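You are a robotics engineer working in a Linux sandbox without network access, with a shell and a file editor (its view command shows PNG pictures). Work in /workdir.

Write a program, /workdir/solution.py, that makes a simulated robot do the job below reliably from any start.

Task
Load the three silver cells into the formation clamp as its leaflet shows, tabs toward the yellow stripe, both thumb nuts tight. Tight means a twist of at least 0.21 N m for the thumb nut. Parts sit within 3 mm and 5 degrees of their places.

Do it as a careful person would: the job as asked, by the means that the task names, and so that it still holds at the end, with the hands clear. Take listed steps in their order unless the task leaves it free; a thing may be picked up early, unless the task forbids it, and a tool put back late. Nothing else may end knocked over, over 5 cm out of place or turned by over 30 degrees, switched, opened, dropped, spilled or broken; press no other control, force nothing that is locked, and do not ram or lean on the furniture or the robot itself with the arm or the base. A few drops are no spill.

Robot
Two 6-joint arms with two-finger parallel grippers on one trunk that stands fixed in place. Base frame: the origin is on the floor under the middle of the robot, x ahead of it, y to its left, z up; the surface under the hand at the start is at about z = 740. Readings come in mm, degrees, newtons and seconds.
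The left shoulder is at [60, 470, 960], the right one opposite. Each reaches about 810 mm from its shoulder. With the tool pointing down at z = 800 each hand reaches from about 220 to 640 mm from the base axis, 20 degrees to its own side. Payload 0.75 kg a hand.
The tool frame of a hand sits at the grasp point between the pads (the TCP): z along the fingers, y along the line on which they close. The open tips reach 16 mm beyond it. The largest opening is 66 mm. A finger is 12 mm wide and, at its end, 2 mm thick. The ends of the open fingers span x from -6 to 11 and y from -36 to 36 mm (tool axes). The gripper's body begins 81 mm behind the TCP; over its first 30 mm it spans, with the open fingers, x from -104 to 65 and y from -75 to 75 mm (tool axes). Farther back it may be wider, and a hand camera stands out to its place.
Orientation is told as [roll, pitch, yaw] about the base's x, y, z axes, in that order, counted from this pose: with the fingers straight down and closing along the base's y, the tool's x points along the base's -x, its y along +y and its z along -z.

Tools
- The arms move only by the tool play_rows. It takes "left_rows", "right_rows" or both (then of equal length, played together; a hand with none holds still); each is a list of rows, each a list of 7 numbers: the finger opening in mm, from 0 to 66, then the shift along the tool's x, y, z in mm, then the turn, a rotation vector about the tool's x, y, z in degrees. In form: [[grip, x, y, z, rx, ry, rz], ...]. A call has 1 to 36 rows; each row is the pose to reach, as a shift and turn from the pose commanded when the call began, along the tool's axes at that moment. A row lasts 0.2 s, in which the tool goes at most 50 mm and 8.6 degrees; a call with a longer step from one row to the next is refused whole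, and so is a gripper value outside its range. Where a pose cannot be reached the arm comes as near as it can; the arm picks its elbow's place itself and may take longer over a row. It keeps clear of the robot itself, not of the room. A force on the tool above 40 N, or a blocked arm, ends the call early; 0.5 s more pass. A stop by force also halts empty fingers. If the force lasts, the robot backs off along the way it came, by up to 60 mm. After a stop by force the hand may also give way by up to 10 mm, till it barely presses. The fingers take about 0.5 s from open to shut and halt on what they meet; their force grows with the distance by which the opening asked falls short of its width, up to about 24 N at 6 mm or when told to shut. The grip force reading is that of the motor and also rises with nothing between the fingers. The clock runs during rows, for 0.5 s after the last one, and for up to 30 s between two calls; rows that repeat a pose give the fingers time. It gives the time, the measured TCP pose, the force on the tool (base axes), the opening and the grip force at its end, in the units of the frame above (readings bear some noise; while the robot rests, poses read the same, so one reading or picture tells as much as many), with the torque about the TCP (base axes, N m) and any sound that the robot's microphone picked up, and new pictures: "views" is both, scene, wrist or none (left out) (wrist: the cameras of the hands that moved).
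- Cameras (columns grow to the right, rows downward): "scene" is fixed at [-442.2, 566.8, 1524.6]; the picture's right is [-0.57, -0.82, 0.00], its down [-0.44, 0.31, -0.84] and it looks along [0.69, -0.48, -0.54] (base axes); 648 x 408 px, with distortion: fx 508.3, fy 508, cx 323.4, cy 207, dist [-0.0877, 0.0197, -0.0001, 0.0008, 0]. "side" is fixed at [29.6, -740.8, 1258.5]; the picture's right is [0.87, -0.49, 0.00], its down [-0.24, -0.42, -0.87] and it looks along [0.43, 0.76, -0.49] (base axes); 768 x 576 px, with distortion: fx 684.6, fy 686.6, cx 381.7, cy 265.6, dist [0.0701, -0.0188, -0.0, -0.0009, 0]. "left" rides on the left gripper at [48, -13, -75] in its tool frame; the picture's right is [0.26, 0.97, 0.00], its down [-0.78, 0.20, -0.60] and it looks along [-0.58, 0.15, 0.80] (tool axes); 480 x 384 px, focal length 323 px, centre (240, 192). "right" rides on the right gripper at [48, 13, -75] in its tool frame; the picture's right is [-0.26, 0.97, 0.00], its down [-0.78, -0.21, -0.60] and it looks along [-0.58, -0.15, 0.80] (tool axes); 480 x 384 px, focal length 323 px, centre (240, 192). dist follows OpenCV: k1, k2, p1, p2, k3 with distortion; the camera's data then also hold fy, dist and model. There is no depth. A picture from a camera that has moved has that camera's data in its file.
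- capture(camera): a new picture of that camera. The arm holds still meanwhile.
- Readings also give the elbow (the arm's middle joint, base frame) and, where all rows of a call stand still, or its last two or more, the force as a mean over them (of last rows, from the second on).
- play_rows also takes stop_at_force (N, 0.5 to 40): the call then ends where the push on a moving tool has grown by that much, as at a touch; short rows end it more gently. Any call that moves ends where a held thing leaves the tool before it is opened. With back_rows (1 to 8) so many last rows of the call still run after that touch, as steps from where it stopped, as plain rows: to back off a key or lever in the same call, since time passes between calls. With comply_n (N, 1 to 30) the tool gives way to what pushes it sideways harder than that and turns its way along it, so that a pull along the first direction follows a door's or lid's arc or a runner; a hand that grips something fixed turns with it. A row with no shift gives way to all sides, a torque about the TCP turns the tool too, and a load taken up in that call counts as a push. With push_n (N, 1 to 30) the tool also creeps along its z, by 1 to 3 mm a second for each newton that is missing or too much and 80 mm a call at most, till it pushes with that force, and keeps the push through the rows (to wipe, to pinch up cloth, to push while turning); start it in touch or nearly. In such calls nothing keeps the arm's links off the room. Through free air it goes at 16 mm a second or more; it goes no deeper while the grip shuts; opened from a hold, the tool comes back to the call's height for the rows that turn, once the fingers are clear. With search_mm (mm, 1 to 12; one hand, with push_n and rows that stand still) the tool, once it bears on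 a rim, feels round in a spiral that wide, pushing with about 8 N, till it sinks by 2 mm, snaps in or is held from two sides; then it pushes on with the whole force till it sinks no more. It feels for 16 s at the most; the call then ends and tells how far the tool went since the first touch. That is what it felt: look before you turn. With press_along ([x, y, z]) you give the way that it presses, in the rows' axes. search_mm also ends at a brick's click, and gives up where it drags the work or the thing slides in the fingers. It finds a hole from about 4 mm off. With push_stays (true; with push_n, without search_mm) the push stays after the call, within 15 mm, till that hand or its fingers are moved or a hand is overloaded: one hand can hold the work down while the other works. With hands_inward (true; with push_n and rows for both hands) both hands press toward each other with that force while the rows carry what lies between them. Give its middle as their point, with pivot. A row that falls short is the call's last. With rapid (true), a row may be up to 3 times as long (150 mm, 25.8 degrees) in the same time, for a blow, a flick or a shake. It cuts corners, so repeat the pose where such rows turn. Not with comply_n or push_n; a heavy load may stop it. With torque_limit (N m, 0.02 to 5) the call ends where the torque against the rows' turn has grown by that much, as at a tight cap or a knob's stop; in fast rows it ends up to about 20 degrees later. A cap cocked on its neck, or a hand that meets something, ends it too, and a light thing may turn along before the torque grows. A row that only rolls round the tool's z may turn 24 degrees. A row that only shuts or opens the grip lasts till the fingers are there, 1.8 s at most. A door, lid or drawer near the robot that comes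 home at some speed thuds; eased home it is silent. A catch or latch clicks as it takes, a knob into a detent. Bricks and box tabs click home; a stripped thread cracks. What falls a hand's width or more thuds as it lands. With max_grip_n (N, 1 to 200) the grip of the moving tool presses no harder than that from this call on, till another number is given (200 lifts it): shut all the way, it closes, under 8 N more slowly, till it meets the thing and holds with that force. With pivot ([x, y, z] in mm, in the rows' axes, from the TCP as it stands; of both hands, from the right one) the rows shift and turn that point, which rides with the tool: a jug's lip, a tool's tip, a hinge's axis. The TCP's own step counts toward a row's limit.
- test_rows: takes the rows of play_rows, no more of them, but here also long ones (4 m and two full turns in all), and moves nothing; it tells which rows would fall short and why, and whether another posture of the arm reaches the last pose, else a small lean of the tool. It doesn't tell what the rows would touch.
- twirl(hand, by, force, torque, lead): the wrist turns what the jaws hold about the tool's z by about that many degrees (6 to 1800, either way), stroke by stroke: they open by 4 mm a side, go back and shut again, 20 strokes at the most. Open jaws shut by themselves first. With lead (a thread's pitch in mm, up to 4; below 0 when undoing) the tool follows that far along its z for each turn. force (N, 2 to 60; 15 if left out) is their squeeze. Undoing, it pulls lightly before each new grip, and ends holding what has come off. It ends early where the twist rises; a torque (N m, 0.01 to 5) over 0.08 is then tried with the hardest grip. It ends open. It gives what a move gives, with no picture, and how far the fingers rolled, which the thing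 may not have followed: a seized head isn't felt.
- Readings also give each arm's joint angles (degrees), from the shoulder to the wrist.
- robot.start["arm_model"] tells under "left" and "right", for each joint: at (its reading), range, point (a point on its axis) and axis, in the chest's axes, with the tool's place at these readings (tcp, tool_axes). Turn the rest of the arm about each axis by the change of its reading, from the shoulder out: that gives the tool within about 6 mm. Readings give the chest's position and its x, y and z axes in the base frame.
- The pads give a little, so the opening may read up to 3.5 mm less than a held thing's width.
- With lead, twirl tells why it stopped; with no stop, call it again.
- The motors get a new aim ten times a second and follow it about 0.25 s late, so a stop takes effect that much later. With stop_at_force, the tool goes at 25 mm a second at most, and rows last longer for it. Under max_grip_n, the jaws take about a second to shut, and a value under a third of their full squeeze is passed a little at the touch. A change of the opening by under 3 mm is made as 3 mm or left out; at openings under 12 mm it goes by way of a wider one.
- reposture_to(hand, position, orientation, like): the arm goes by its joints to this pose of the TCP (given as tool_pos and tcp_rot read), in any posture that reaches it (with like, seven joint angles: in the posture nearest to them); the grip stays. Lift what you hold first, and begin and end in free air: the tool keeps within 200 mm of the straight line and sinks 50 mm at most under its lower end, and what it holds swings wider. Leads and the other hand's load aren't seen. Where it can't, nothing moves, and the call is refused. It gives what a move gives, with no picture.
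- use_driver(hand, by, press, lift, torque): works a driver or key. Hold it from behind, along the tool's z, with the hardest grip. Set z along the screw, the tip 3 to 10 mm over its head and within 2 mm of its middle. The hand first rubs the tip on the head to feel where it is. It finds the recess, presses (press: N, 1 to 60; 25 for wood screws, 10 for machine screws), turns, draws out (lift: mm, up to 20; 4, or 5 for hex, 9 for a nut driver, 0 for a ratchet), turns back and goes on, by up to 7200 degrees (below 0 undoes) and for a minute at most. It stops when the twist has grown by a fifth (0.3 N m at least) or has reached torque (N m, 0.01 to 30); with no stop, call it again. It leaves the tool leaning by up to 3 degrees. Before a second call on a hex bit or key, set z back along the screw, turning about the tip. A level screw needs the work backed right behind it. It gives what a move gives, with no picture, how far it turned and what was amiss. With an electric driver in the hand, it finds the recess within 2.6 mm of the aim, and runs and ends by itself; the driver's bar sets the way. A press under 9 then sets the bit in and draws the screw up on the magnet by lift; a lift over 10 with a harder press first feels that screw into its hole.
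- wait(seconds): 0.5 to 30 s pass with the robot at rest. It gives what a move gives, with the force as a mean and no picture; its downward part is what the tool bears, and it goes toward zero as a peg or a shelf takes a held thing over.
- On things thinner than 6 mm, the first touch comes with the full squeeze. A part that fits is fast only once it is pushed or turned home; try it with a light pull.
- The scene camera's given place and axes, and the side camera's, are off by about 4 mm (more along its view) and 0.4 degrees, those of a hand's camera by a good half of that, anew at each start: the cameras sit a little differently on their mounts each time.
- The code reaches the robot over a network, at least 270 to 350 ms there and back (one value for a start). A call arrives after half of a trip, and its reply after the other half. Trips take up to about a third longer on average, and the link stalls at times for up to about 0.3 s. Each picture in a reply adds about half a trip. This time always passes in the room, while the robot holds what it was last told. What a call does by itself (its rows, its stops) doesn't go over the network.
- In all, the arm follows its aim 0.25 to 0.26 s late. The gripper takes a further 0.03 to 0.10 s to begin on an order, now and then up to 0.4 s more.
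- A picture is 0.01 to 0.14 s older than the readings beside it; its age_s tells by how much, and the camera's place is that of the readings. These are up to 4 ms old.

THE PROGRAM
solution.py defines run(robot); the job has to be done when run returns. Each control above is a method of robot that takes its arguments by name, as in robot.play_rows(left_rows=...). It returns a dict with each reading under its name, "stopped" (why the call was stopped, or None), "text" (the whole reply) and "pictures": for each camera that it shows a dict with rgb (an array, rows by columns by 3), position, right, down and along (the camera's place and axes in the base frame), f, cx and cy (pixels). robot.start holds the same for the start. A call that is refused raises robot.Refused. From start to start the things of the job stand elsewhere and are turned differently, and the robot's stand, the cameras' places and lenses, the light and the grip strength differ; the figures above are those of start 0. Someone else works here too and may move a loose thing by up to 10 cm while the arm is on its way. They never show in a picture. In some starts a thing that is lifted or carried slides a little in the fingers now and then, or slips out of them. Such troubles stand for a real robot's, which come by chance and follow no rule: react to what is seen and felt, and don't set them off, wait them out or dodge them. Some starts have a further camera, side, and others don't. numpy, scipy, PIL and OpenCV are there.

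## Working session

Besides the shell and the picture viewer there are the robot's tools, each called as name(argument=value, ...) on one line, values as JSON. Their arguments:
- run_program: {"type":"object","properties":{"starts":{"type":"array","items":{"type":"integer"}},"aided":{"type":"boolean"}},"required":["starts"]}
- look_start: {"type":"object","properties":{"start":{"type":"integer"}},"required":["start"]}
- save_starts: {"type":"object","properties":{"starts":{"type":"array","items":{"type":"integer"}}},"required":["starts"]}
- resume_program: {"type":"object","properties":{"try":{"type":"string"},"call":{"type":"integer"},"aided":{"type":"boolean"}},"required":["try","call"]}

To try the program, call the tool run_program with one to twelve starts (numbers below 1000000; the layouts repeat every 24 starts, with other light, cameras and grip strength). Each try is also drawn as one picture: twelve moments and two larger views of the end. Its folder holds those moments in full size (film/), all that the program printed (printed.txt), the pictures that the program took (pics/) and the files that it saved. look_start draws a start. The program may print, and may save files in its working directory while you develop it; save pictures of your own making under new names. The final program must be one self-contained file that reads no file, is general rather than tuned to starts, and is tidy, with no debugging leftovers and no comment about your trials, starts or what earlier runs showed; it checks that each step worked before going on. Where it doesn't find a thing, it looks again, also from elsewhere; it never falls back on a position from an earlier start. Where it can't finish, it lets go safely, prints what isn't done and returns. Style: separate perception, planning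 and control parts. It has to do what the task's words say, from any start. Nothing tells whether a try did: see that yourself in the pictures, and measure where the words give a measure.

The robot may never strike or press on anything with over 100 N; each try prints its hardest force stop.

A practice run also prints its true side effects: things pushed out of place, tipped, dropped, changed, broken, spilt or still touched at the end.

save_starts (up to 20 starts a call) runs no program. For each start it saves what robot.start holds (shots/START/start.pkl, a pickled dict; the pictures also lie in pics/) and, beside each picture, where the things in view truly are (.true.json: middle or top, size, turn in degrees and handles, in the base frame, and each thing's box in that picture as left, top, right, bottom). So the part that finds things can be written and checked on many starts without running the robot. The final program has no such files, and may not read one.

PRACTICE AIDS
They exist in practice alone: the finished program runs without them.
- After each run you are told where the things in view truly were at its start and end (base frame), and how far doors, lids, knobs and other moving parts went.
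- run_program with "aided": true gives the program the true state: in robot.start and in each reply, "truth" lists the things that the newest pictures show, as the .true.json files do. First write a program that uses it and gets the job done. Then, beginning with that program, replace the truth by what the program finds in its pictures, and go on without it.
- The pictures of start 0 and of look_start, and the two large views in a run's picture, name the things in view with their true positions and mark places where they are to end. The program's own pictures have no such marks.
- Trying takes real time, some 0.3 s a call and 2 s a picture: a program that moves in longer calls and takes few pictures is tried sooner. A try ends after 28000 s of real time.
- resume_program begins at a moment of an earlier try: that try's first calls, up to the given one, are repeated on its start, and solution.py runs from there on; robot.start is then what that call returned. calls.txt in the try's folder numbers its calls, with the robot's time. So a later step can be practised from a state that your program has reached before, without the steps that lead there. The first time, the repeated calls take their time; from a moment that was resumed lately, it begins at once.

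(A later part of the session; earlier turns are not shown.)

```bash
cd /workdir; cat src/b_models.py
```

```text
# ======================================================================
# Shapes of the kit. A part's frame is the one it has in the clamp: x away
# from the stripe, y along the posts' line, the origin under its middle.
# ======================================================================


def rectangle(x0, x1, y0, y1):
    return np.array([(x0, y0), (x1, y0), (x1, y1), (x0, y1)], float)


def circle(x, y, radius, corners=32):
    angles = np.arange(corners) * 2 * np.pi / corners
    return np.c_[x + radius * np.cos(angles), y + radius * np.sin(angles)]


def rounded(corners, radius):
    """A right-angled outline with its corners rounded."""
    corners, out = np.array(corners, float), []
    for before, here, after in zip(np.roll(corners, 1, 0), corners, np.roll(corners, -1, 0)):
        back, ahead = unit(before - here), unit(after - here)
        out += [here + radius * (back * (1 - np.sin(a)) + ahead * (1 - np.cos(a)))
                for a in np.linspace(0, np.pi / 2, 4)]
    return np.array(out)


def along_outline(outline, spacing):
    """Evenly spaced points of a closed outline, with the normals to their right."""
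    steps = np.roll(outline, -1, 0) - outline
    ends = np.cumsum(np.linalg.norm(steps, axis=1))
    count = max(12, int(ends[-1] / spacing))
    marks = (np.arange(count) + 0.5) * ends[-1] / count
    side = np.searchsorted(ends, marks)
    heading = unit(steps[side])
    points = np.roll(outline, -1, 0)[side] - heading * (ends[side] - marks)[:, None]
    return points, np.c_[heading[:, 1], -heading[:, 0]]


class Prism:
    """An anticlockwise outline, with holes, between two heights.

    edges says what the camera can follow: "silhouette", "top" (the upper rim alone), "glossy" (the
    silhouette less the walls seen aslant, which act as mirrors), "flanks" (the two sides of a
    cylinder), "round" (silhouette and flanks) or "none".
    """
    LEAST_FACING = {"silhouette": 0, "round": 0, "glossy": 0.5, "top": 1}

    def __init__(self, outline, low, high, paint=None, edges="silhouette", holes=(), spacing=2.5):
        self.outline, self.holes = np.array(outline, float), list(holes)
        self.low, self.high, self.paint, self.edges = low, high, paint, edges
        rings = [along_outline(self.outline, spacing)]
        rings += [along_outline(hole[::-1], 1.5) for hole in self.holes]
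        self.rim, self.normals = (np.vstack(column) for column in zip(*rings))
        self.corner = self.outline.min(0) - 2
        size = np.ptp(self.outline, axis=0) + 4
        self.grain = max(0.25, size.max() / 700)
        self.plan = np.zeros((size / self.grain).astype(int)[::-1] + 1, np.uint8)
        for ring, value in [(self.outline, 1)] + [(hole, 0) for hole in self.holes]:
            cells = np.round((ring - self.corner) / self.grain * 16).astype(np.int32)
            cv2.fillPoly(self.plan, [cells], value, shift=4)
        self.depth = (cv2.distanceTransform(self.plan, cv2.DIST_L2, 5)
                      - cv2.distanceTransform(1 - self.plan, cv2.DIST_L2, 5)) * self.grain

    def depth_at(self, points):
        """How far inside the outline the points lie in plan; below zero outside it."""
        cells = (points[..., :2] - self.corner) / self.grain
        inside = np.clip(cells, 0, np.array(self.plan.shape[::-1]) - 1)
        index = np.round(inside).astype(int)
        return (self.depth[index[..., 1], index[..., 0]]
                - np.linalg.norm(cells - inside, axis=-1) * self.grain)

    def distance(self, points):
        """Distance of points from the solid; below zero inside it."""
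        beside = -self.depth_at(points)
        beyond = np.maximum(self.low - points[..., 2], points[..., 2] - self.high)
        return (np.hypot(np.maximum(beside, 0), np.maximum(beyond, 0))
                + np.minimum(np.maximum(beside, beyond), 0))

    def hides(self, eye, points, margin):
        """Which points the solid, widened by the margin, hides from the eye."""
        rays = points - eye
        rays[np.abs(rays) < 1e-6] = 1e-6
        lower = np.r_[self.outline.min(0) - max(margin, 0), self.low + 0.2]
        upper = np.r_[self.outline.max(0) + max(margin, 0), self.high - 0.2]
        first, second = (lower - eye) / rays, (upper - eye) / rays
        enter = np.maximum(np.minimum(first, second).max(1), 0)
        leave = np.minimum(np.maximum(first, second).min(1), 1)
        hit = enter < leave
        if hit.any():
            stations = enter[hit, None] + (leave - enter)[hit, None] * np.linspace(0, 1, 7)
            hit[hit] = (self.depth_at(eye + stations[..., None] * rays[hit, None]) > -margin).any(1)
        return hit

    def visible_edges(self, eye):
        """Points, tangents and outward directions of the edges that show from the eye."""
        pieces = [np.zeros((3, 0, 3))]
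        if self.edges in self.LEAST_FACING:
            near, far = self.high, self.low
            if eye[2] < (self.low + self.high) / 2:
                near, far = far, near
            outward = np.insert(self.normals, 2, 0, 1)
            facing = (unit(eye - np.insert(self.rim, 2, near, 1)) * outward).sum(1) > self.LEAST_FACING[self.edges]
            pieces.append([np.c_[self.rim, np.where(facing, far, near)],
                           np.cross(UP, outward), outward])
        if self.edges in ("flanks", "round"):
            middle = self.outline.mean(0)
            radius = np.linalg.norm(self.outline[0] - middle)
            toward = eye[:2] - middle
            spread = np.arccos(min(1.0, radius / (np.linalg.norm(toward) + 1e-9)))
            heights = np.arange(self.low + 1, self.high - 0.5, 2.0)
            for side in (-spread, spread) if spread > 0.6 else ():
                angle = np.arctan2(toward[1], toward[0]) + side
                outward = np.tile([np.cos(angle), np.sin(angle), 0], (len(heights), 1))
                pieces.append([np.c_[middle + radius * outward[:, :2], heights],
                               np.tile(UP, (len(heights), 1)), outward])
        return np.concatenate(pieces, axis=1)


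# The kit's frame lies on top of the kit board, between the posts of the clamp as laid out.
BOARD_HEIGHT = 748.0
TABLE_LEVEL = -8.0
BASE_TOP = 15.0
STUB_FOOT = 90.0
POST_TOP = 104.0
THREAD_START = 99.0
PITCH = 1.25
POSTS_Y = (-70.0, 70.0)
WAIST_Y = -12.0

BOARD = Prism(rectangle(-190, 150, -320, 320), TABLE_LEVEL, 0, "board", spacing=6)
BASE = Prism(rectangle(-62, 34, -95, 95), 0, BASE_TOP, "steel", "top")
STRIPE = Prism(rectangle(-61, -52, -90, 90), BASE_TOP, BASE_TOP + 0.01, "stripe", "top")
POSTS = [Prism(circle(0, y, radius), low, high, None, "flanks")
         for y in POSTS_Y for radius, low, high in ((3.5, BASE_TOP, STUB_FOOT), (4, STUB_FOOT, POST_TOP - 1))]
RESTS = [Prism(rectangle(x - 20, x + 20, y - 3, y + 3), 0, 8, None, "none")
         for x in (-120, -12, 96) for y in (-213, -137)]

BORES = [circle(0, y, 4.5) for y in POSTS_Y]
TRAY_OUTLINE = rounded([
    (-16, -86), (16, -86), (16, -57), (26, -57), (26, -27), (16.5, -27), (16.5, 3), (26, 3),
    (26, 57), (16, 57), (16, 86), (-16, 86), (-16, 57), (-50, 57), (-50, 3), (-16.5, 3),
    (-16.5, -27), (-26, -27), (-26, -57), (-16, -57)], 3)
FENCES = [(-13, 13, -53, -50), (-37, 13, 50, 53), (-22, -19, -47, -31), (19, 22, -47, -31),
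          (19, 22, 25, 46), (-39, -26, 7, 10), (-47, -44, 28, 35)]
CELL_OUTLINE = rounded([(-18, -49), (18, -49), (18, 49), (-43, 49), (-43, 11), (-18, 11)], 1.5)

SHAPES = {
    "board": [BOARD] + RESTS,
    "base": [BASE, STRIPE] + POSTS,
    "carrier": [Prism(TRAY_OUTLINE, 0, 8, "orange", holes=BORES)]
    + [Prism(rectangle(*fence), 8, 11, None, "none") for fence in FENCES],
    "cell": [Prism(CELL_OUTLINE, 1.8, 2.8, "steel", spacing=2)]
    + [Prism(rectangle(-56, -43, y - 3.5, y + 3.5), 1.7, 2.3, None, "none") for y in (20, 41.5)],
    "plate": [Prism(TRAY_OUTLINE, 0, 8, "blue", "glossy", holes=BORES)],
    "spring": [Prism(circle(0, 0, 8.9), 1, 24, "yellow", spacing=1.2),
               Prism(circle(0, 0, 8.6), 1, 24, "yellow", "flanks")],
    "bar": [Prism(rectangle(-12, 12, -86, 86), 0, 8, "black", holes=BORES)],
    "nut": [Prism(circle(0, 0, 15), 5, 14, "yellow", "round", spacing=1.2),
            Prism(circle(0, 0, 8), 0, 5, "yellow", "round", spacing=1.5)],
}
# A nut's knurl mirrors its surroundings, so close fits go by its matt top instead.
FACES = {"nut": Prism(circle(0, 0, 14.4, 64), 13, 14, None, "top", holes=[circle(0, 0, 4.4)], spacing=1.2)}


@dataclass(frozen=True)
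class Grip:
    """Where a part can be pinched: across that width, along x at yaw 90 and along y at yaw 0."""
    point: tuple
    width: float
    yaw: float = 90
    cost: float = 0
    final: bool = True


@dataclass(frozen=True)
class Kind:
    """How many there are of a part, and how it is held: depth is from grip point to finger tips."""
    count: int
    height: float
    span: float
    grips: tuple
    depth: float = 3.5
    squeeze: float = 200
    round: bool = False

    @property
    def middle(self):
        return self.height / 2 * UP


TRAY_GRIPS = (Grip((0, WAIST_Y, 4.5), 33), Grip((-37, 30, 4.5), 54, 0, cost=1.5),
              Grip((0, -72, 4.5), 32, cost=10, final=False), Grip((0, 72, 4.5), 32, cost=10, final=False))
KINDS = {
    "carrier": Kind(3, 8, 70, TRAY_GRIPS),
    "cell": Kind(3, 4, 45, (Grip((0, WAIST_Y, 2), 36), Grip((-31, 30, 2), 38, 0, 3, False)), squeeze=12),
    "plate": Kind(1, 8, 70, TRAY_GRIPS),
    "spring": Kind(2, 25, 0, (Grip((0, 0, 14), 17.5),), depth=5, round=True),
    "bar": Kind(1, 8, 70, (Grip((0, 0, 4.5), 24), Grip((0, -20, 4.5), 24, cost=2), Grip((0, 20, 4.5), 24, cost=2))),
    "nut": Kind(2, 14, 0, (Grip((0, 0, 9.5), 30),), depth=5, round=True),
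}


def surface_points(solids, spacing):
    """Points spread over the solids' faces."""
    out = []
    for solid in solids:
        low, high = solid.outline.min(0), solid.outline.max(0)
        grid = np.mgrid[low[0]:high[0]:spacing, low[1]:high[1]:spacing].reshape(2, -1).T
        grid = grid[solid.depth_at(grid) > 0.5]
        rim = along_outline(solid.outline, spacing)[0]
        out += [np.insert(grid, 2, z, 1) for z in (solid.low, solid.high)]
        for z in np.linspace(solid.low, solid.high, 2 + int((solid.high - solid.low) / spacing)):
            out.append(np.insert(rim, 2, z, 1))
    return np.vstack(out)


def thinned(points, count):
    return points[::max(1, len(points) // count)]


SKINS = {kind: surface_points(solids, 1.3) for kind, solids in SHAPES.items()}


@dataclass(eq=False)
class Thing:
    """A rigid thing, where it is believed to be, and how firmly (None: for certain)."""
    kind: str
    pose: np.ndarray
    firmness: np.ndarray = None
    placed: bool = False
    wound: float = 0.0
    expected: int = 0
    matched: int = 0

    @property
    def solids(self):
        return SHAPES[self.kind]

    @property
    def agreement(self):
        return self.matched / max(self.expected, 1)


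# The hand, in tool axes. Across a finger, y is counted outward from its pad.
FULL_OPENING = 66.0
PINCH = np.array([3.5, 0.0, 16.1])
FINGER_SECTIONS = np.array([  # z, x from, x to, y from, y to
    (-81, -20.0, 20.0, 4.0, 29.0), (-58, -27.4, 27.0, 7.1, 29.0), (-46, -23.2, 27.0, 6.0, 25.0),
    (-36, -19.7, 18.3, 5.0, 25.5), (-20, -14.1, 15.6, 3.4, 18.3), (16.1, -1.4, 8.4, 0.0, 2.3)])
FINGER_EDGES = np.array([[(-19.4, 4.9, -35), (-1.4, 0, 16.1)], [(-1.4, 0, 16.1), (8.4, 0, 16.1)],
                         [(8.4, 2.3, 16.1), (11.6, 9.3, 0)]])
HAND_BOXES = np.array([  # lower and upper corners
    [(-22, -75, -110), (22, 75, -80)], [(20, -25, -97), (65, 25, -72)],
    [(-104, -24, -140), (-54, 24, -92)], [(-60, -24, -140), (0, 24, -110)],
    [(-30, -35, -230), (30, 35, -105)]], float)


def finger_corners(opening, side):
    """The four corners of each section of one finger."""
    return np.array([[(x, side * (opening / 2 + y), z) for x in (x0, x1) for y in (y0, y1)]
                     for z, x0, x1, y0, y1 in FINGER_SECTIONS])


class Relief:
    """The height of the work area, cell by cell."""
    GRAIN = 2.0
    CORNER = np.array([-360.0, -700.0])
    SIZE = np.array([400, 700])

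    def __init__(self, things, ground=TABLE_LEVEL):
        self.heights = np.zeros(self.SIZE, np.float32) + ground
        for thing in things:
            points = apply(thing.pose, SKINS[thing.kind])
            np.maximum.at(self.heights, self.cells(points), points[:, 2])
        self.spread = {0: self.heights}

    @classmethod
    def grid(cls, height):
        """The middles of all cells, at one height."""
        cells = np.indices(cls.SIZE).transpose(1, 2, 0)
        return np.insert(cls.CORNER + (cells + 0.5) * cls.GRAIN, 2, height, 2)

    def cells(self, points):
        cells = np.clip(((points[..., :2] - self.CORNER) / self.GRAIN).astype(int), 0, self.SIZE - 1)
        return cells[..., 0], cells[..., 1]

    def under(self, points, radius=0):
        """The greatest height within that radius of each point."""
        if radius not in self.spread:
            width = 2 * round(radius / self.GRAIN) + 1
            disc = cv2.getStructuringElement(cv2.MORPH_ELLIPSE, (width, width))
            self.spread[radius] = cv2.dilate(self.heights, disc)
        return self.spread[radius][self.cells(points)]

    def laid(self, kind, frame):
        """The pose in which a part, let down from that pose without turning, bears on something."""
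        points = apply(frame, SKINS[kind])
        return raised(frame, np.percentile(self.under(points) - points[:, 2], 97))

    def settled(self, kind, frame):
        """The pose in which a part, let down from that pose and free to tip, lies lowest."""
        middle = apply(frame, KINDS[kind].middle)
        tips = rotation(np.radians(np.mgrid[-48:49:4, -48:49:4, 0:1].reshape(3, -1).T))
        points = (apply(frame, thinned(SKINS[kind], 1500)) - middle) @ tips.transpose(0, 2, 1)
        heights = (self.under(points + middle) - points[..., 2]).max(1)
        best = heights.argmin()
        return pose((*middle[:2], heights[best]), tips[best]) @ pose(-middle) @ frame
```

```bash
cd /workdir; cat dev/devlog.py; cat dev/lg.sh dev/sh.sh build.sh; cat dev/exp19.py; cat dev/edit.py
```

```text
import pickle as _pickle, time as _time, traceback as _tb
_OUT=open('log.txt','w',buffering=1)
def dlog(*a):
    print('[%d/%d t%d]'%(len(ROBOT.log)-1,ROBOT.npic,ROBOT.log[-1][2].get('time_s',0)),*a,file=_OUT)
def fp(T):
    return '(%.1f %.1f %.1f y%.1f t%.1f)'%(*T[:3,3],yaw_of(T),tilt_of(T))
def overlay(view,things,k=2):
    im=cv2.resize(np.ascontiguousarray(view.rgb[:,:,::-1].astype(np.uint8)),None,fx=k,fy=k,interpolation=cv2.INTER_CUBIC)
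    eye=view.camera[:3,3]
    for t in things:
        for s in t.solids:
            l,_,_=s.visible_edges(apply(inverse(t.pose),eye)); X=apply(t.pose,l)
            if not len(X): continue
            ok=~hidden(X,eye,things,t)&view.shows(view.project(X))&(apply(inverse(view.camera),X)[:,2]>20)
            for p in view.project(X[ok]): cv2.circle(im,(int((p[0]+.5)*k),int((p[1]+.5)*k)),1,(0,0,255),-1)
        e=t.expected; m=match_edges(view,t,things,2.5); t.expected=e
        if len(m):
            r,b,_=edge_equations(view,t,m); ok=np.abs(r)<1.25*np.hypot(1,MODEL_ERROR*np.linalg.norm(b[:,:3],axis=1))
            for p in view.project(apply(t.pose,m[ok,:3])): cv2.circle(im,(int((p[0]+.5)*k),int((p[1]+.5)*k)),1,(0,255,0),-1)
    return im
class _Logged:
    def __init__(s,r): s._r=r; s.start=r.start; s.Refused=r.Refused; s.log=[('start',{},s._pack(r.start))]; s.npic=0
    def _pack(s,d):
        d=dict(d); d['pictures']={c:{**p,'rgb':None} for c,p in d.get('pictures',{}).items() if c in('left','right')}; return d
    def __getattr__(s,n):
        def call(**kw):
            try: res=getattr(s._r,n)(**kw)
            except s.Refused as e: s.log.append((n,kw,{'refused':str(e)})); raise
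            s.log.append((n,kw,s._pack(res))); s.npic+=n=='capture'
            if res.get('stopped'): dlog('STOPPED',n,res['stopped'])
            ex=[l for l in res.get('text','').split('\n') if not l.startswith(('time_s','left_','right_','chest','left joints','right joints')) and n!='capture']
            if ex: dlog('TEXT',n,' | '.join(ex)[:600])
            return res
        return call
if 'Worker' in globals():
    _observe=Scene.observe
    def _obs(self,arm,picture,*a,**k):
        pred=arm.calibration.true_tool(arm.reading); v=_observe(self,arm,picture,*a,**k); d=difference(arm.tool,pred)
        dlog('look',arm.side[0],'(%.0f %.0f %.0f)'%tuple(apply(arm.tool,PINCH)),'corr %.1f %.1f %.1f'%tuple(d[:3]),' '.join('%s %d/%d'%(t.kind[:3],t.matched,t.expected) for t in self.things if t.expected>15),'|',' '.join(t.kind[:3]+fp(t.pose) for t in self.things[1:] if (t is arm.held or t.placed or t is self.base) and t.matched>25))
        if SAVE: cv2.imwrite('ov_%03d.jpg'%ROBOT.npic,overlay(self.view(arm,picture,v.camera),self.things),[cv2.IMWRITE_JPEG_QUALITY,85])
        return v
    Scene.observe=_obs
    _discover=Scene.discover
    def _disc(self,*a,**k):
        old=list(self.parts); t=_time.process_time(); r=_discover(self,*a,**k)
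        dlog('discover %.1fs'%(_time.process_time()-t),' '.join('%s%s %d/%d'%(p.kind,fp(p.pose),p.matched,p.expected) for p in self.parts if p not in old)); return r
    Scene.discover=_disc
    def _wrap(cls,name,fmt):
        f=getattr(cls,name)
        def g(self,*a,**k):
            n=len(ROBOT.log); r=f(self,*a,**k); dlog(name,fmt(self,r,*a,**k),'(%d calls)'%(len(ROBOT.log)-n)); return r
        setattr(cls,name,g)
    def _err(arm,frame,target):
        d=-difference(target,arm.tool@frame); return '%s %s'%(d[:3].round(1).tolist(),np.degrees(d[3:]).round(1).tolist())
    _wrap(Arm,'align',lambda s,r,fr,t,*a,**k:'%s %s'%(r,_err(s,fr,t)))
    _wrap(Arm,'sink',lambda s,r,fr,t,*a,**k:'%s z=%.1f F=%s'%(_err(s,fr,t),(s.tool@fr)[2,3],s.reply[s.side+'_wrist_force']))
    _wrap(Arm,'feel',lambda s,r,fr,t,*a,**k:'%s z=%.1f F=%s'%(_err(s,fr,t),(s.tool@fr)[2,3],s.reply[s.side+'_wrist_force']))
    _wrap(Arm,'glide',lambda s,r,g,*a,**k:_err(s,TIPS,g@TIPS))
    _wrap(Worker,'recover',lambda s,r,*a:'!!! recovered')
    _wrap(Arm,'screw',lambda s,r,c,*a,**k:'%s%s -> %.0f %s tips %s tw=%.2f open %.1f'%(a,list(k.values()),*r,((s.tool@TIPS)[:3,3]-c).round(1).tolist(),s.twist,s.opening))
    _wrap(Worker,'swing_back',lambda s,r,arm,nut,d:'%.0f h=%.1f tips %s'%(d,counted_height(nut),((arm.tool@TIPS)[:3,3]-nut.pose[:3,3]).round(1).tolist()))
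    _wrap(Arm,'idle_twist',lambda s,r:'%.3f'%r)
    _wrap(Worker,'tighten',lambda s,r,*a:'peak %.2f'%r)
    _wrap(Worker,'find_clamp',lambda s,r:'!!! '+fp(s.scene.base.pose))
    _work=Worker.work
    def _wk(self):
        try: _work(self)
        except Exception: dlog(_tb.format_exc()); raise
    Worker.work=_wk
    _sf=stroke_for
    def stroke_for(*a):
        r=_sf(*a); dlog('stroke_for',r and (r[0].side,fp(r[1]),r[2])); return r
    _wd=Worker.wind
    def _wind(self,*a): ckpt(self,'wind'); r=_wd(self,*a); dlog('=== wind',r); return r
    Worker.wind=_wind
    _wrap(Arm,'set_grip',lambda s,r,*a,**k:'%s -> %.1f f=%.1f'%(a,s.opening,s.reply[s.side+'_grip_force']))
    _wrap(Worker,'plan',lambda s,m,*a,**k:'=== %s %s grip%s lean %.0f skew %.0f cost %.1f final %s %s -> %s'%(m.part.kind,m.grasp.arm.side,m.grasp.grip.point,angle_between(m.grasp.tool[:3,2],-UP),gap(m.approach,m.grasp.tool)[1],m.cost,m.final,fp(m.source),fp(m.destination)))
    _fh=Scene.follow_held
    def _held(self,arm,view):
        h=arm.hold; _fh(self,arm,view); d=difference(arm.hold,h); dlog('  held %d/%d change'%(arm.held.matched,arm.held.expected),d[:3].round(1).tolist(),np.degrees(d[3:]).round(1).tolist(),'open %.1f'%arm.opening)
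    Scene.follow_held=_held
    _trim=Arm.trim
    def _tr(self,frame,step,*a,**k):
        b=self.tool@frame; r=_trim(self,frame,step,*a,**k); d=difference(self.tool@frame,b)
        print('[%d] trim'%(len(ROBOT.log)-1),step[:3].round(1).tolist(),np.degrees(step[3:]).round(1).tolist(),'got',d[:3].round(1).tolist(),np.degrees(d[3:]).round(1).tolist(),'at',fp(self.tool@frame),'lead',(self.command-self.joints).round(2).tolist(),self.reply[self.side+'_wrist_force'],file=_FINE); return r
    Arm.trim=_tr
    _FINE=open('fine.txt','w',buffering=1)
    def ckpt(w,tag=''):
        import io
        class P(_pickle.Pickler):
            def persistent_id(s,o):
                if o is ROBOT: return 'robot'
                if isinstance(o,type) and globals().get(o.__name__) is o and o.__module__==Worker.__module__: return o.__name__
        g=w.scene.ground; w.scene.ground=g.astype(np.float16); b=io.BytesIO(); P(b).dump(w); w.scene.ground=g
        import zlib; n=len(ROBOT.log)-1+OFFSET; open('ck_%04d.bin'%n,'wb').write(zlib.compress(b.getvalue())); dlog('CKPT',n,tag)
    def restore(path):
        import io,zlib
        global OFFSET
        class U(_pickle.Unpickler):
            def persistent_load(s,p): return ROBOT if p=='robot' else globals()[p]
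        w=U(io.BytesIO(zlib.decompress(open(path,'rb').read()))).load(); w.scene.ground=w.scene.ground.astype(np.float32); OFFSET=int(path[-8:-4]); globals()['W']=w; return w
    _ds=Worker.do_step
    def _step(self,*a): ckpt(self,a); return _ds(self,*a)
    Worker.do_step=_step
OFFSET=0
def _init(self,*a): Exception.__init__(self,*a); dlog('!!! SETBACK',*a)
Setback.__init__=_init
SAVE=True
_run=run
def run(robot):
    r=_Logged(robot); globals()['ROBOT']=r
    try: _run(r)
    except Exception: dlog(_tb.format_exc()); raise
    finally:
        if type(robot).__name__!='Replay': _pickle.dump(r.log,open('calls.pkl','wb'))
        print('cpu %.0f'%_time.process_time())
#!/bin/bash
# lg.sh run from to [width]: log lines between two call numbers
awk -v a=$2 -v b=$3 '{split(substr($1,2),x,"/"); if (x[1]+0>=a && x[1]+0<=b) print}' /workdir/runs/$1/log.txt | grep -v -E "CKPT|TEXT" | sed -E 's/ t[0-9]+\]/]/; s/ \([0-9]+ calls\)//; s/, / /g' | cut -c1-${4:-200}
#!/bin/bash
# sh.sh run from to kind [width]: compact log with only that kind's and the base's poses
/workdir/dev/lg.sh $1 $2 $3 600 | python3 -c "
import sys,re
k='$4'[:3]
for l in sys.stdin:
    if 'held ' in l and 'change' in l and max(abs(float(x)) for x in re.findall(r'-?\d+\.\d',l.split('change')[1].split('open')[0]))<1.5: continue
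    if 'set_grip' in l and '(0 ' not in l: continue
    if '] look' in l:
        l=re.sub(r' corr [^a-z|]*',' ',l); l=re.sub(r'(?!%s|bas)\b[a-z]{3}(\([^)]*\)| \d+/\d+) ?'%k,'',l)
    print(l.rstrip()[:${5:-170}])
"
#!/bin/bash
# usage: build.sh [dev files...]
cd /workdir; cat src/*.py "$@" > solution.py; python3 -c "
import ast;ast.parse(open('/workdir/solution.py').read())"
def run(robot):
    w=Worker(robot); out=[]
    for a in w.arms: w.go_uncalibrated(a,*PARKED)
    arm=w.arms[0]; K=arm.kinematics; rng=np.random.default_rng(0); n=0
    for trial in range(4000):
        y=rng.uniform(-380,150); z=rng.uniform(750,960); yaw=rng.uniform(-180,180); lean=rng.uniform(-35,40)
        tools=[hand_pose((x,y,z),yaw,lean) for x in np.linspace(440,150,30)]
        J=K.joints(np.array(tools)); lo,hi=K.limits.T
        ok=((J>lo+2)&(J<hi-2)).all(1)&(K.slack(J)>5)&(J[:,4]>10)
        if not ok[:18].all() or np.abs(np.diff(J,axis=0))[:17].max()>20: continue
        m=30 if ok.all() else np.argmin(ok)
        cur=K.tool(arm.command); mid=[K.tool(arm.command+(J[0]-arm.command)*s) for s in (.2,.4,.6,.8)]
        steps=[inverse(cur)@T for T in mid+tools[:m]]
        rows=[[66.,*s[:3,3].tolist(),*np.degrees(rotation_vector(s[:3,:3])).tolist()] for s in steps]
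        try: r=robot.test_rows(right_rows=rows)
        except robot.Refused as e: dlog('REF',e); continue
        out.append((np.array(tools[:m]),r['text'])); n+=1
        if n>=160: break
    _pickle.dump(out,open('probe.pkl','wb'))
def sub(f,a,b):
    f=f if '/' in f else '/workdir/src/'+f
    s=open(f).read(); assert s.count(a)==1,(f,s.count(a),a); open(f,'w').write(s.replace(a,b))
def between(f,a,b,new):
    """replace from the start of a up to (not including) b (None: end of file)"""
    f=f if '/' in f else '/workdir/src/'+f
    s=open(f).read(); assert s.count(a)==1,(f,s.count(a),a); i=s.index(a); j=len(s) if b is None else s.index(b,i+1); open(f,'w').write(s[:i]+new+s[j:])
```

```bash
cd /workdir; cat runs/033_start43/printed.txt | head -30; dev/sh.sh 033_start43 85 190 cell 190 | head -110
```

```text
the fingers did not get down beside the cell; trying again
the fingers did not get down beside the cell; trying again
the fingers did not get down beside the cell; trying again
the fingers did not get down beside the cell; trying again
the fingers did not get down beside the cell; trying again
the fingers did not get down beside the cell; trying again
the fingers did not get down beside the cell; trying again
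the fingers did not get down beside the cell; trying again
the fingers did not get down beside the cell; trying again
the fingers did not get down beside the cell; trying again
the fingers did not get down beside the cell; trying again
Stopped: the cell could not be put in place. Not done: the cell, the carrier, the cell, the carrier, the cell, the plate, the spring, the spring, the bar, the nut, the nut, tightening the nuts.
cpu 97
[87/30] glide [-0.5 -1.2 -3.6] [-0.4 0.1 0.2]
[88/31] look r (-136 60 43) bas 43/43 cel 103/105 | bas(-0.3 -0.0 -0.1 y-0.0 t0.0)
[88/31] plan === cell left grip(0 -12.0 2) lean 24 skew 0 cost 6.7 final True (-134.2 71.5 -1.0 y-14.2 t0.7) -> (-0.0 -0.7 23.0 y0.2 t0.0)
[91/32] look l (-136 60 38) bas 22/22 cel 155/156 |
[92/32] glide [-0.7 0.7 -2.1] [0.2 0.4 0.4]
[93/33] look l (-139 59 9) cel 139/146 |
[93/33] align True [-1.0 0.9 -2.1] [-0.5 0.9 0.5]
[94/33] glide [0.7 -0.6 0.6] [-0.4 0.2 0.4]
[96/33] sink [2.2 -1.7 4.2] [-0.5 -0.3 -0.1] z=2.8 F=[-1.9 2.8 12.6]
[96/33] !!! SETBACK the fingers did not get down beside the cell
[99/33] glide [0.2 -0.8 0.0] [0.2 -0.1 0.0]
[100/34] look l (-135 56 48) bas 39/40 cel 154/156 | bas(0.3 -0.0 -0.1 y-0.2 t0.0)
[100/34] discover 1.6s
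[100/34] recover !!! recovered
[100/34] plan === cell left grip(0 -12.0 2) lean 16 skew 0 cost 9.1 final True (-134.2 70.7 -1.5 y-15.1 t0.6) -> (-0.1 -0.7 23.0 y0.2 t0.0)
[102/35] look l (-137 59 42) bas 29/29 cel 151/155 | bas(0.2 -0.0 -0.1 y-0.1 t0.0)
[103/35] glide [0.5 0.1 0.5] [0.2 -0.3 0.0]
[104/36] look l (-137 58 11) cel 136/141 |
[104/36] align True [0.6 0.2 0.1] [-0.3 0.0 0.2]
[105/36] glide [-0.4 0.5 0.1] [-0.1 0.1 -0.0]
[107/36] sink [0.5 -0.1 3.9] [-0.1 -0.0 -0.2] z=1.9 F=[-3.6 8.3 15.2]
[107/36] !!! SETBACK the fingers did not get down beside the cell
[110/36] glide [0.1 -1.0 0.0] [-0.0 0.1 -0.1]
[111/37] look l (-137 57 47) bas 35/36 cel 149/156 | bas(0.3 -0.0 -0.1 y-0.2 t0.0)
[111/37] discover 1.4s
[111/37] recover !!! recovered
[111/37] plan === cell left grip(0 -12.0 2) lean 24 skew 0 cost 9.5 final True (-134.1 70.6 -1.4 y-15.2 t1.0) -> (-0.3 -0.7 23.0 y0.3 t0.0)
[113/38] look l (-136 57 45) bas 32/32 cel 151/156 | bas(0.3 -0.0 -0.1 y-0.2 t0.0)
[114/38] glide [0.1 0.1 -0.6] [-0.3 -0.0 -0.1]
[115/39] look l (-138 58 10) cel 139/143 |
[115/39] align True [0.2 0.2 -0.9] [-0.5 0.1 0.0]
[116/39] glide [-0.0 1.4 0.5] [0.0 -0.1 0.1]
[118/39] sink [0.9 -0.2 4.3] [-0.4 -0.1 -0.2] z=2.9 F=[-8.1 12.9 19.6]
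[118/39] !!! SETBACK the fingers did not get down beside the cell
[121/39] glide [1.7 -1.1 0.9] [0.0 -0.3 0.4]
[122/40] look l (-134 55 49) bas 42/42 cel 152/156 | bas(0.5 -0.0 -0.1 y-0.3 t0.0)
[122/40] discover 1.5s
[122/40] recover !!! recovered
[122/40] plan === cell left grip(0 -12.0 2) lean 16 skew 0 cost 11.9 final True (-134.0 70.6 -1.3 y-15.1 t0.9) -> (-0.6 -0.7 23.0 y0.3 t0.0)
[124/41] look l (-139 59 41) bas 18/19 cel 152/156 |
[125/41] glide [-1.3 0.9 -1.8] [0.1 0.2 -0.0]
[126/42] look l (-138 59 9) cel 137/140 |
[126/42] align True [-0.9 1.0 -2.0] [-0.2 0.4 0.0]
[127/42] glide [0.1 -0.3 0.0] [-0.1 0.2 0.1]
[129/42] sink [1.0 -1.0 4.1] [-0.3 -0.1 -0.3] z=2.1 F=[-3.0 5.2 14.4]
[129/42] !!! SETBACK the fingers did not get down beside the cell
[132/42] glide [-1.5 -0.1 -0.4] [0.2 0.1 -0.4]
[133/43] look l (-138 57 47) bas 32/32 cel 148/156 | bas(0.3 -0.0 -0.1 y-0.2 t0.0)
[133/43] discover 1.5s
[133/43] recover !!! recovered
[133/43] plan === cell left grip(0 -12.0 2) lean 24 skew 0 cost 12.5 final True (-134.0 70.6 -1.4 y-15.1 t1.0) -> (-0.7 -0.7 23.0 y0.4 t0.0)
[135/44] look l (-135 57 46) bas 33/33 cel 150/156 | bas(0.4 -0.0 -0.1 y-0.2 t0.0)
[136/44] glide [-0.1 0.3 0.4] [-0.2 -0.0 -0.2]
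[137/45] look l (-138 58 11) cel 140/143 |
[137/45] align True [-0.0 0.4 0.1] [-0.2 0.1 -0.1]
[138/45] glide [-0.0 -0.1 0.3] [-0.0 -0.1 0.2]
[140/45] sink [0.3 -0.8 4.4] [-0.2 0.0 -0.2] z=3.0 F=[-7.7 10.9 15.1]
[140/45] !!! SETBACK the fingers did not get down beside the cell
[143/45] glide [-0.5 -0.5 -0.7] [0.2 0.2 -0.1]
[144/46] look l (-138 56 48) bas 32/32 cel 146/156 | bas(0.4 -0.0 -0.1 y-0.2 t0.0)
[144/46] discover 1.4s
[144/46] recover !!! recovered
[144/46] plan === cell left grip(0 -12.0 2) lean 16 skew 0 cost 14.8 final True (-134.0 70.6 -1.3 y-15.2 t0.8) -> (-0.7 -0.7 23.0 y0.4 t0.0)
[146/47] look l (-138 59 41) bas 24/24 cel 152/156 |
[147/47] glide [0.5 -2.3 0.1] [-0.3 -0.3 -0.1]
[148/48] look l (-137 56 10) cel 139/144 |
[149/48] align True [-0.7 -1.2 -0.7] [-0.1 0.3 -0.1]
[150/48] glide [-0.7 -1.1 0.0] [-0.1 0.2 0.1]
[152/48] sink [0.5 -1.4 3.9] [-0.3 -0.1 0.1] z=2.0 F=[-1.1 1.1 12.6]
[152/48] !!! SETBACK the fingers did not get down beside the cell
[155/48] glide [-0.5 0.1 0.7] [0.1 0.2 -0.1]
[156/49] look l (-137 57 48) bas 32/32 cel 147/156 | bas(0.4 -0.0 -0.1 y-0.1 t0.0)
[156/49] discover 1.4s
[156/49] recover !!! recovered
[156/49] plan === cell left grip(0 -12.0 2) lean 24 skew 0 cost 15.5 final True (-134.0 70.6 -1.3 y-15.2 t1.0) -> (-0.7 -0.7 23.0 y0.5 t0.0)
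[158/50] look l (-136 57 45) bas 30/30 cel 150/156 | bas(0.4 -0.0 -0.1 y-0.1 t0.0)
[159/50] glide [-1.5 1.6 -1.5] [0.3 0.1 -0.2]
[160/51] look l (-139 59 9) cel 139/145 |
[162/51] align True [0.4 0.5 -1.1] [0.1 0.4 0.5]
[163/51] glide [2.8 -1.9 0.9] [-0.4 -0.6 0.2]
[165/51] sink [2.0 -1.9 4.1] [-0.3 -0.3 0.4] z=2.9 F=[2.1 -0.2 6.6]
[165/51] !!! SETBACK the fingers did not get down beside the cell
[168/51] glide [-0.6 0.6 -0.3] [0.1 0.1 0.1]
[169/52] look l (-137 57 48) bas 33/33 cel 150/156 | bas(0.4 -0.1 -0.1 y-0.2 t0.0)
[169/52] discover 1.4s
[169/52] recover !!! recovered
[169/52] plan === cell left grip(0 -12.0 2) lean 16 skew 0 cost 17.9 final True (-134.0 70.5 -1.2 y-15.2 t0.9) -> (-0.6 -0.7 23.0 y0.4 t0.0)
[171/53] look l (-137 57 44) bas 29/29 cel 151/155 | bas(0.4 -0.0 -0.1 y-0.2 t0.0)
[172/53] glide [1.2 -1.5 1.9] [-0.4 -0.4 -0.1]
[173/54] look l (-136 57 12) cel 140/144 |
[175/54] align True [-1.0 1.2 -1.7] [0.2 0.4 0.0]
[176/54] glide [-0.3 -0.6 0.8] [-0.1 0.2 -0.1]
[178/54] sink [1.2 -1.1 4.2] [-0.2 -0.2 0.5] z=2.2 F=[-2.2 6.8 13.0]
[178/54] !!! SETBACK the fingers did not get down beside the cell
[181/54] glide [-0.5 1.3 -2.1] [0.4 0.0 0.1]
[182/55] look l (-137 58 46) bas 28/28 cel 152/156 | bas(0.4 -0.0 -0.1 y-0.1 t0.0)
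[182/55] discover 1.4s
[182/55] recover !!! recovered
[182/55] plan === cell left grip(0 -12.0 2) lean 24 skew 0 cost 18.5 final True (-134.0 70.4 -1.3 y-15.2 t1.0) -> (-0.6 -0.8 23.0 y0.5 t0.0)
[184/56] look l (-136 57 45) bas 34/34 cel 146/156 | bas(0.4 -0.0 -0.1 y-0.2 t0.0)
[185/56] glide [0.7 -0.4 1.0] [-0.0 -0.2 0.2]
[186/57] look l (-137 57 12) cel 142/144 |
[186/57] align True [0.8 -0.5 0.5] [-0.2 -0.1 0.4]
[187/57] glide [-0.2 0.9 0.0] [0.0 -0.0 -0.1]
[189/57] sink [1.8 -1.3 4.1] [-0.6 0.3 0.5] z=2.8 F=[-8.3 10.9 14.8]
[189/57] !!! SETBACK the fingers did not get down beside the cell
```

```bash
cd /workdir; for s in 36 37 38 39 40 41 42 43 44 45 46 47; do echo "== $s"; grep -h "SETBACK" runs/033_start$s/log.txt | cut -c1-150; done
```

```text
== 36
[383/126 t0] !!! SETBACK the spring is not where it was
[748/195 t1707] !!! SETBACK the right arm was stopped: stopped in row 26 (right hand): the torque grew by the amount asked; the commanded pose is now 
[817/203 t1850] !!! SETBACK the right arm was stopped: stopped in row 4 (right hand): the torque grew by the amount asked; the commanded pose is now t
[847/206 t1906] !!! SETBACK the right arm was stopped: stopped in row 3 (right hand): the torque grew by the amount asked; the commanded pose is now t
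== 37
[339/115 t0] !!! SETBACK the bar came off the posts
[641/174 t1533] !!! SETBACK the right arm was stopped: stopped in row 21 (right hand): the torque grew by the amount asked; the commanded pose is now 
[708/181 t1686] !!! SETBACK the left arm was stopped: stopped in row 4 (left hand): the torque grew by the amount asked; the commanded pose is now the
[729/183 t1726] !!! SETBACK the left arm was stopped: stopped in row 3 (left hand): the torque grew by the amount asked; the commanded pose is now the
[760/186 t1792] !!! SETBACK the right arm was stopped: stopped in row 6 (right hand): the torque grew by the amount asked; the commanded pose is now t
== 38
[606/173 t1474] !!! SETBACK the right arm was stopped: stopped in row 10 (right hand): the torque grew by the amount asked; the commanded pose is now 
[648/177 t1579] !!! SETBACK the left arm was stopped: stopped in row 10 (left hand): the torque grew by the amount asked; the commanded pose is now th
[679/180 t1646] !!! SETBACK the right arm was stopped: stopped in row 3 (right hand): the torque grew by the amount asked; the commanded pose is now t
[694/181 t1677] !!! SETBACK something slipped out of the right hand
[716/186 t1734] !!! SETBACK the right arm was stopped: stopped in row 3 (right hand): the torque grew by the amount asked; the commanded pose is now t
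== 39
[720/193 t1707] !!! SETBACK the right arm was stopped: stopped in row 19 (right hand): the torque grew by the amount asked; the commanded pose is now 
[769/199 t1822] !!! SETBACK the right arm was stopped: stopped in row 5 (right hand): the torque grew by the amount asked; the commanded pose is now t
[791/201 t1866] !!! SETBACK the right arm was stopped: stopped in row 4 (right hand): the torque grew by the amount asked; the commanded pose is now t
[816/203 t1914] !!! SETBACK the right arm was stopped: stopped in row 3 (right hand): the torque grew by the amount asked; the commanded pose is now t
[844/206 t1970] !!! SETBACK the right arm was stopped: stopped in row 3 (right hand): the torque grew by the amount asked; the commanded pose is now t
== 40
[665/171 t0] !!! SETBACK the nut needs another grasp
[690/177 t0] !!! SETBACK the nut is not where it was
[806/197 t1855] !!! SETBACK the right arm was stopped: stopped in row 27 (right hand): the torque grew by the amount asked; the commanded pose is now 
[884/207 t2027] !!! SETBACK the right arm was stopped: stopped in row 2 (right hand): the torque grew by the amount asked; the commanded pose is now t
[914/210 t2087] !!! SETBACK the right arm was stopped: stopped in row 3 (right hand): the torque grew by the amount asked; the commanded pose is now t
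== 41
[468/166 t0] !!! SETBACK the bar did not go onto the posts
[564/195 t0] !!! SETBACK the bar came off the posts
[588/201 t0] !!! SETBACK the clamp is not where it was
[601/203 t0] !!! SETBACK the bar is not where it was
[1083/295 t2415] !!! SETBACK the right arm was stopped: stopped in row 5 (right hand): the torque grew by the amount asked; the commanded pose is now 
[1153/304 t2565] !!! SETBACK the left arm was stopped: stopped in row 4 (left hand): the torque grew by the amount asked; the commanded pose is now th
[1173/306 t2603] !!! SETBACK the left arm was stopped: stopped in row 3 (left hand): the torque grew by the amount asked; the commanded pose is now th
[1203/309 t2664] !!! SETBACK the right arm was stopped: stopped in row 3 (right hand): the torque grew by the amount asked; the commanded pose is now 
== 42
[578/166 t1227] !!! SETBACK the left arm was stopped: stopped in row 12 (left hand): the torque grew by the amount asked; the commanded pose is now th
[761/195 t1683] !!! SETBACK the right arm was stopped: stopped in row 24 (right hand): the torque grew by the amount asked; the commanded pose is now 
[838/204 t1848] !!! SETBACK the left arm was stopped: stopped in row 7 (left hand): the torque grew by the amount asked; the commanded pose is now the
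[872/207 t1916] !!! SETBACK the right arm was stopped: stopped in row 3 (right hand): the torque grew by the amount asked; the commanded pose is now t
== 43
[96/33 t243] !!! SETBACK the fingers did not get down beside the cell
[107/36 t265] !!! SETBACK the fingers did not get down beside the cell
[118/39 t286] !!! SETBACK the fingers did not get down beside the cell
[129/42 t308] !!! SETBACK the fingers did not get down beside the cell
[140/45 t329] !!! SETBACK the fingers did not get down beside the cell
[152/48 t352] !!! SETBACK the fingers did not get down beside the cell
[165/51 t377] !!! SETBACK the fingers did not get down beside the cell
[178/54 t402] !!! SETBACK the fingers did not get down beside the cell
[189/57 t423] !!! SETBACK the fingers did not get down beside the cell
[200/60 t444] !!! SETBACK the fingers did not get down beside the cell
[213/63 t468] !!! SETBACK the fingers did not get down beside the cell
[217/64 t0] !!! SETBACK the cell could not be put in place
== 44
[666/189 t1561] !!! SETBACK the right arm was stopped: stopped in row 6 (right hand): the torque grew by the amount asked; the commanded pose is now t
[684/191 t1601] !!! SETBACK the right arm was stopped: stopped in row 13 (right hand): the torque grew by the amount asked; the commanded pose is now 
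[733/197 t1710] !!! SETBACK the right arm was stopped: stopped in row 5 (right hand): the torque grew by the amount asked; the commanded pose is now t
[754/199 t1750] !!! SETBACK the right arm was stopped: stopped in row 3 (right hand): the torque grew by the amount asked; the commanded pose is now t
[776/201 t1791] !!! SETBACK the right arm was stopped: stopped in row 6 (right hand): the torque grew by the amount asked; the commanded pose is now t
[805/204 t1847] !!! SETBACK the right arm was stopped: stopped in row 3 (right hand): the torque grew by the amount asked; the commanded pose is now t
[820/205 t1877] !!! SETBACK something slipped out of the right hand
[839/210 t1917] !!! SETBACK the right arm was stopped: stopped in row 3 (right hand): the torque grew by the amount asked; the commanded pose is now t
== 45
[225/75 t517] !!! SETBACK something slipped out of the right hand
[259/87 t0] !!! SETBACK the spring is not where it was
[705/176 t1645] !!! SETBACK the right arm was stopped: stopped in row 30 (right hand): the torque grew by the amount asked; the commanded pose is now 
[727/178 t1690] !!! SETBACK the right arm was stopped: stopped in row 7 (right hand): the torque grew by the amount asked; the commanded pose is now t
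[804/188 t1866] !!! SETBACK the left arm was stopped: stopped in row 3 (left hand): the torque grew by the amount asked; the commanded pose is now the
[826/190 t1909] !!! SETBACK the left arm was stopped: stopped in row 3 (left hand): the torque grew by the amount asked; the commanded pose is now the
[849/192 t1954] !!! SETBACK the left arm was stopped: stopped in row 3 (left hand): the torque grew by the amount asked; the commanded pose is now the
[879/195 t2021] !!! SETBACK something slipped out of the right hand
[900/200 t2073] !!! SETBACK something slipped out of the right hand
[917/205 t0] !!! SETBACK a nut is not on its post
[937/210 t2159] !!! SETBACK something slipped out of the right hand
[945/213 t0] !!! SETBACK a nut could not be turned
== 46
[720/196 t1644] !!! SETBACK the right arm was stopped: stopped in row 18 (right hand): the torque grew by the amount asked; the commanded pose is now 
[770/202 t1756] !!! SETBACK the right arm was stopped: stopped in row 7 (right hand): the torque grew by the amount asked; the commanded pose is now t
[791/204 t1796] !!! SETBACK the right arm was stopped: stopped in row 3 (right hand): the torque grew by the amount asked; the commanded pose is now t
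[819/207 t1850] !!! SETBACK the right arm was stopped: stopped in row 3 (right hand): the torque grew by the amount asked; the commanded pose is now t
== 47
[230/78 t526] !!! SETBACK something slipped out of the left hand
[655/191 t1447] !!! SETBACK something slipped out of the right hand
[766/211 t1764] !!! SETBACK the right arm was stopped: stopped in row 21 (right hand): the torque grew by the amount asked; the commanded pose is now 
[830/219 t1903] !!! SETBACK the right arm was stopped: stopped in row 3 (right hand): the torque grew by the amount asked; the commanded pose is now t
[860/222 t1961] !!! SETBACK the right arm was stopped: stopped in row 3 (right hand): the torque grew by the amount asked; the commanded pose is now t
```

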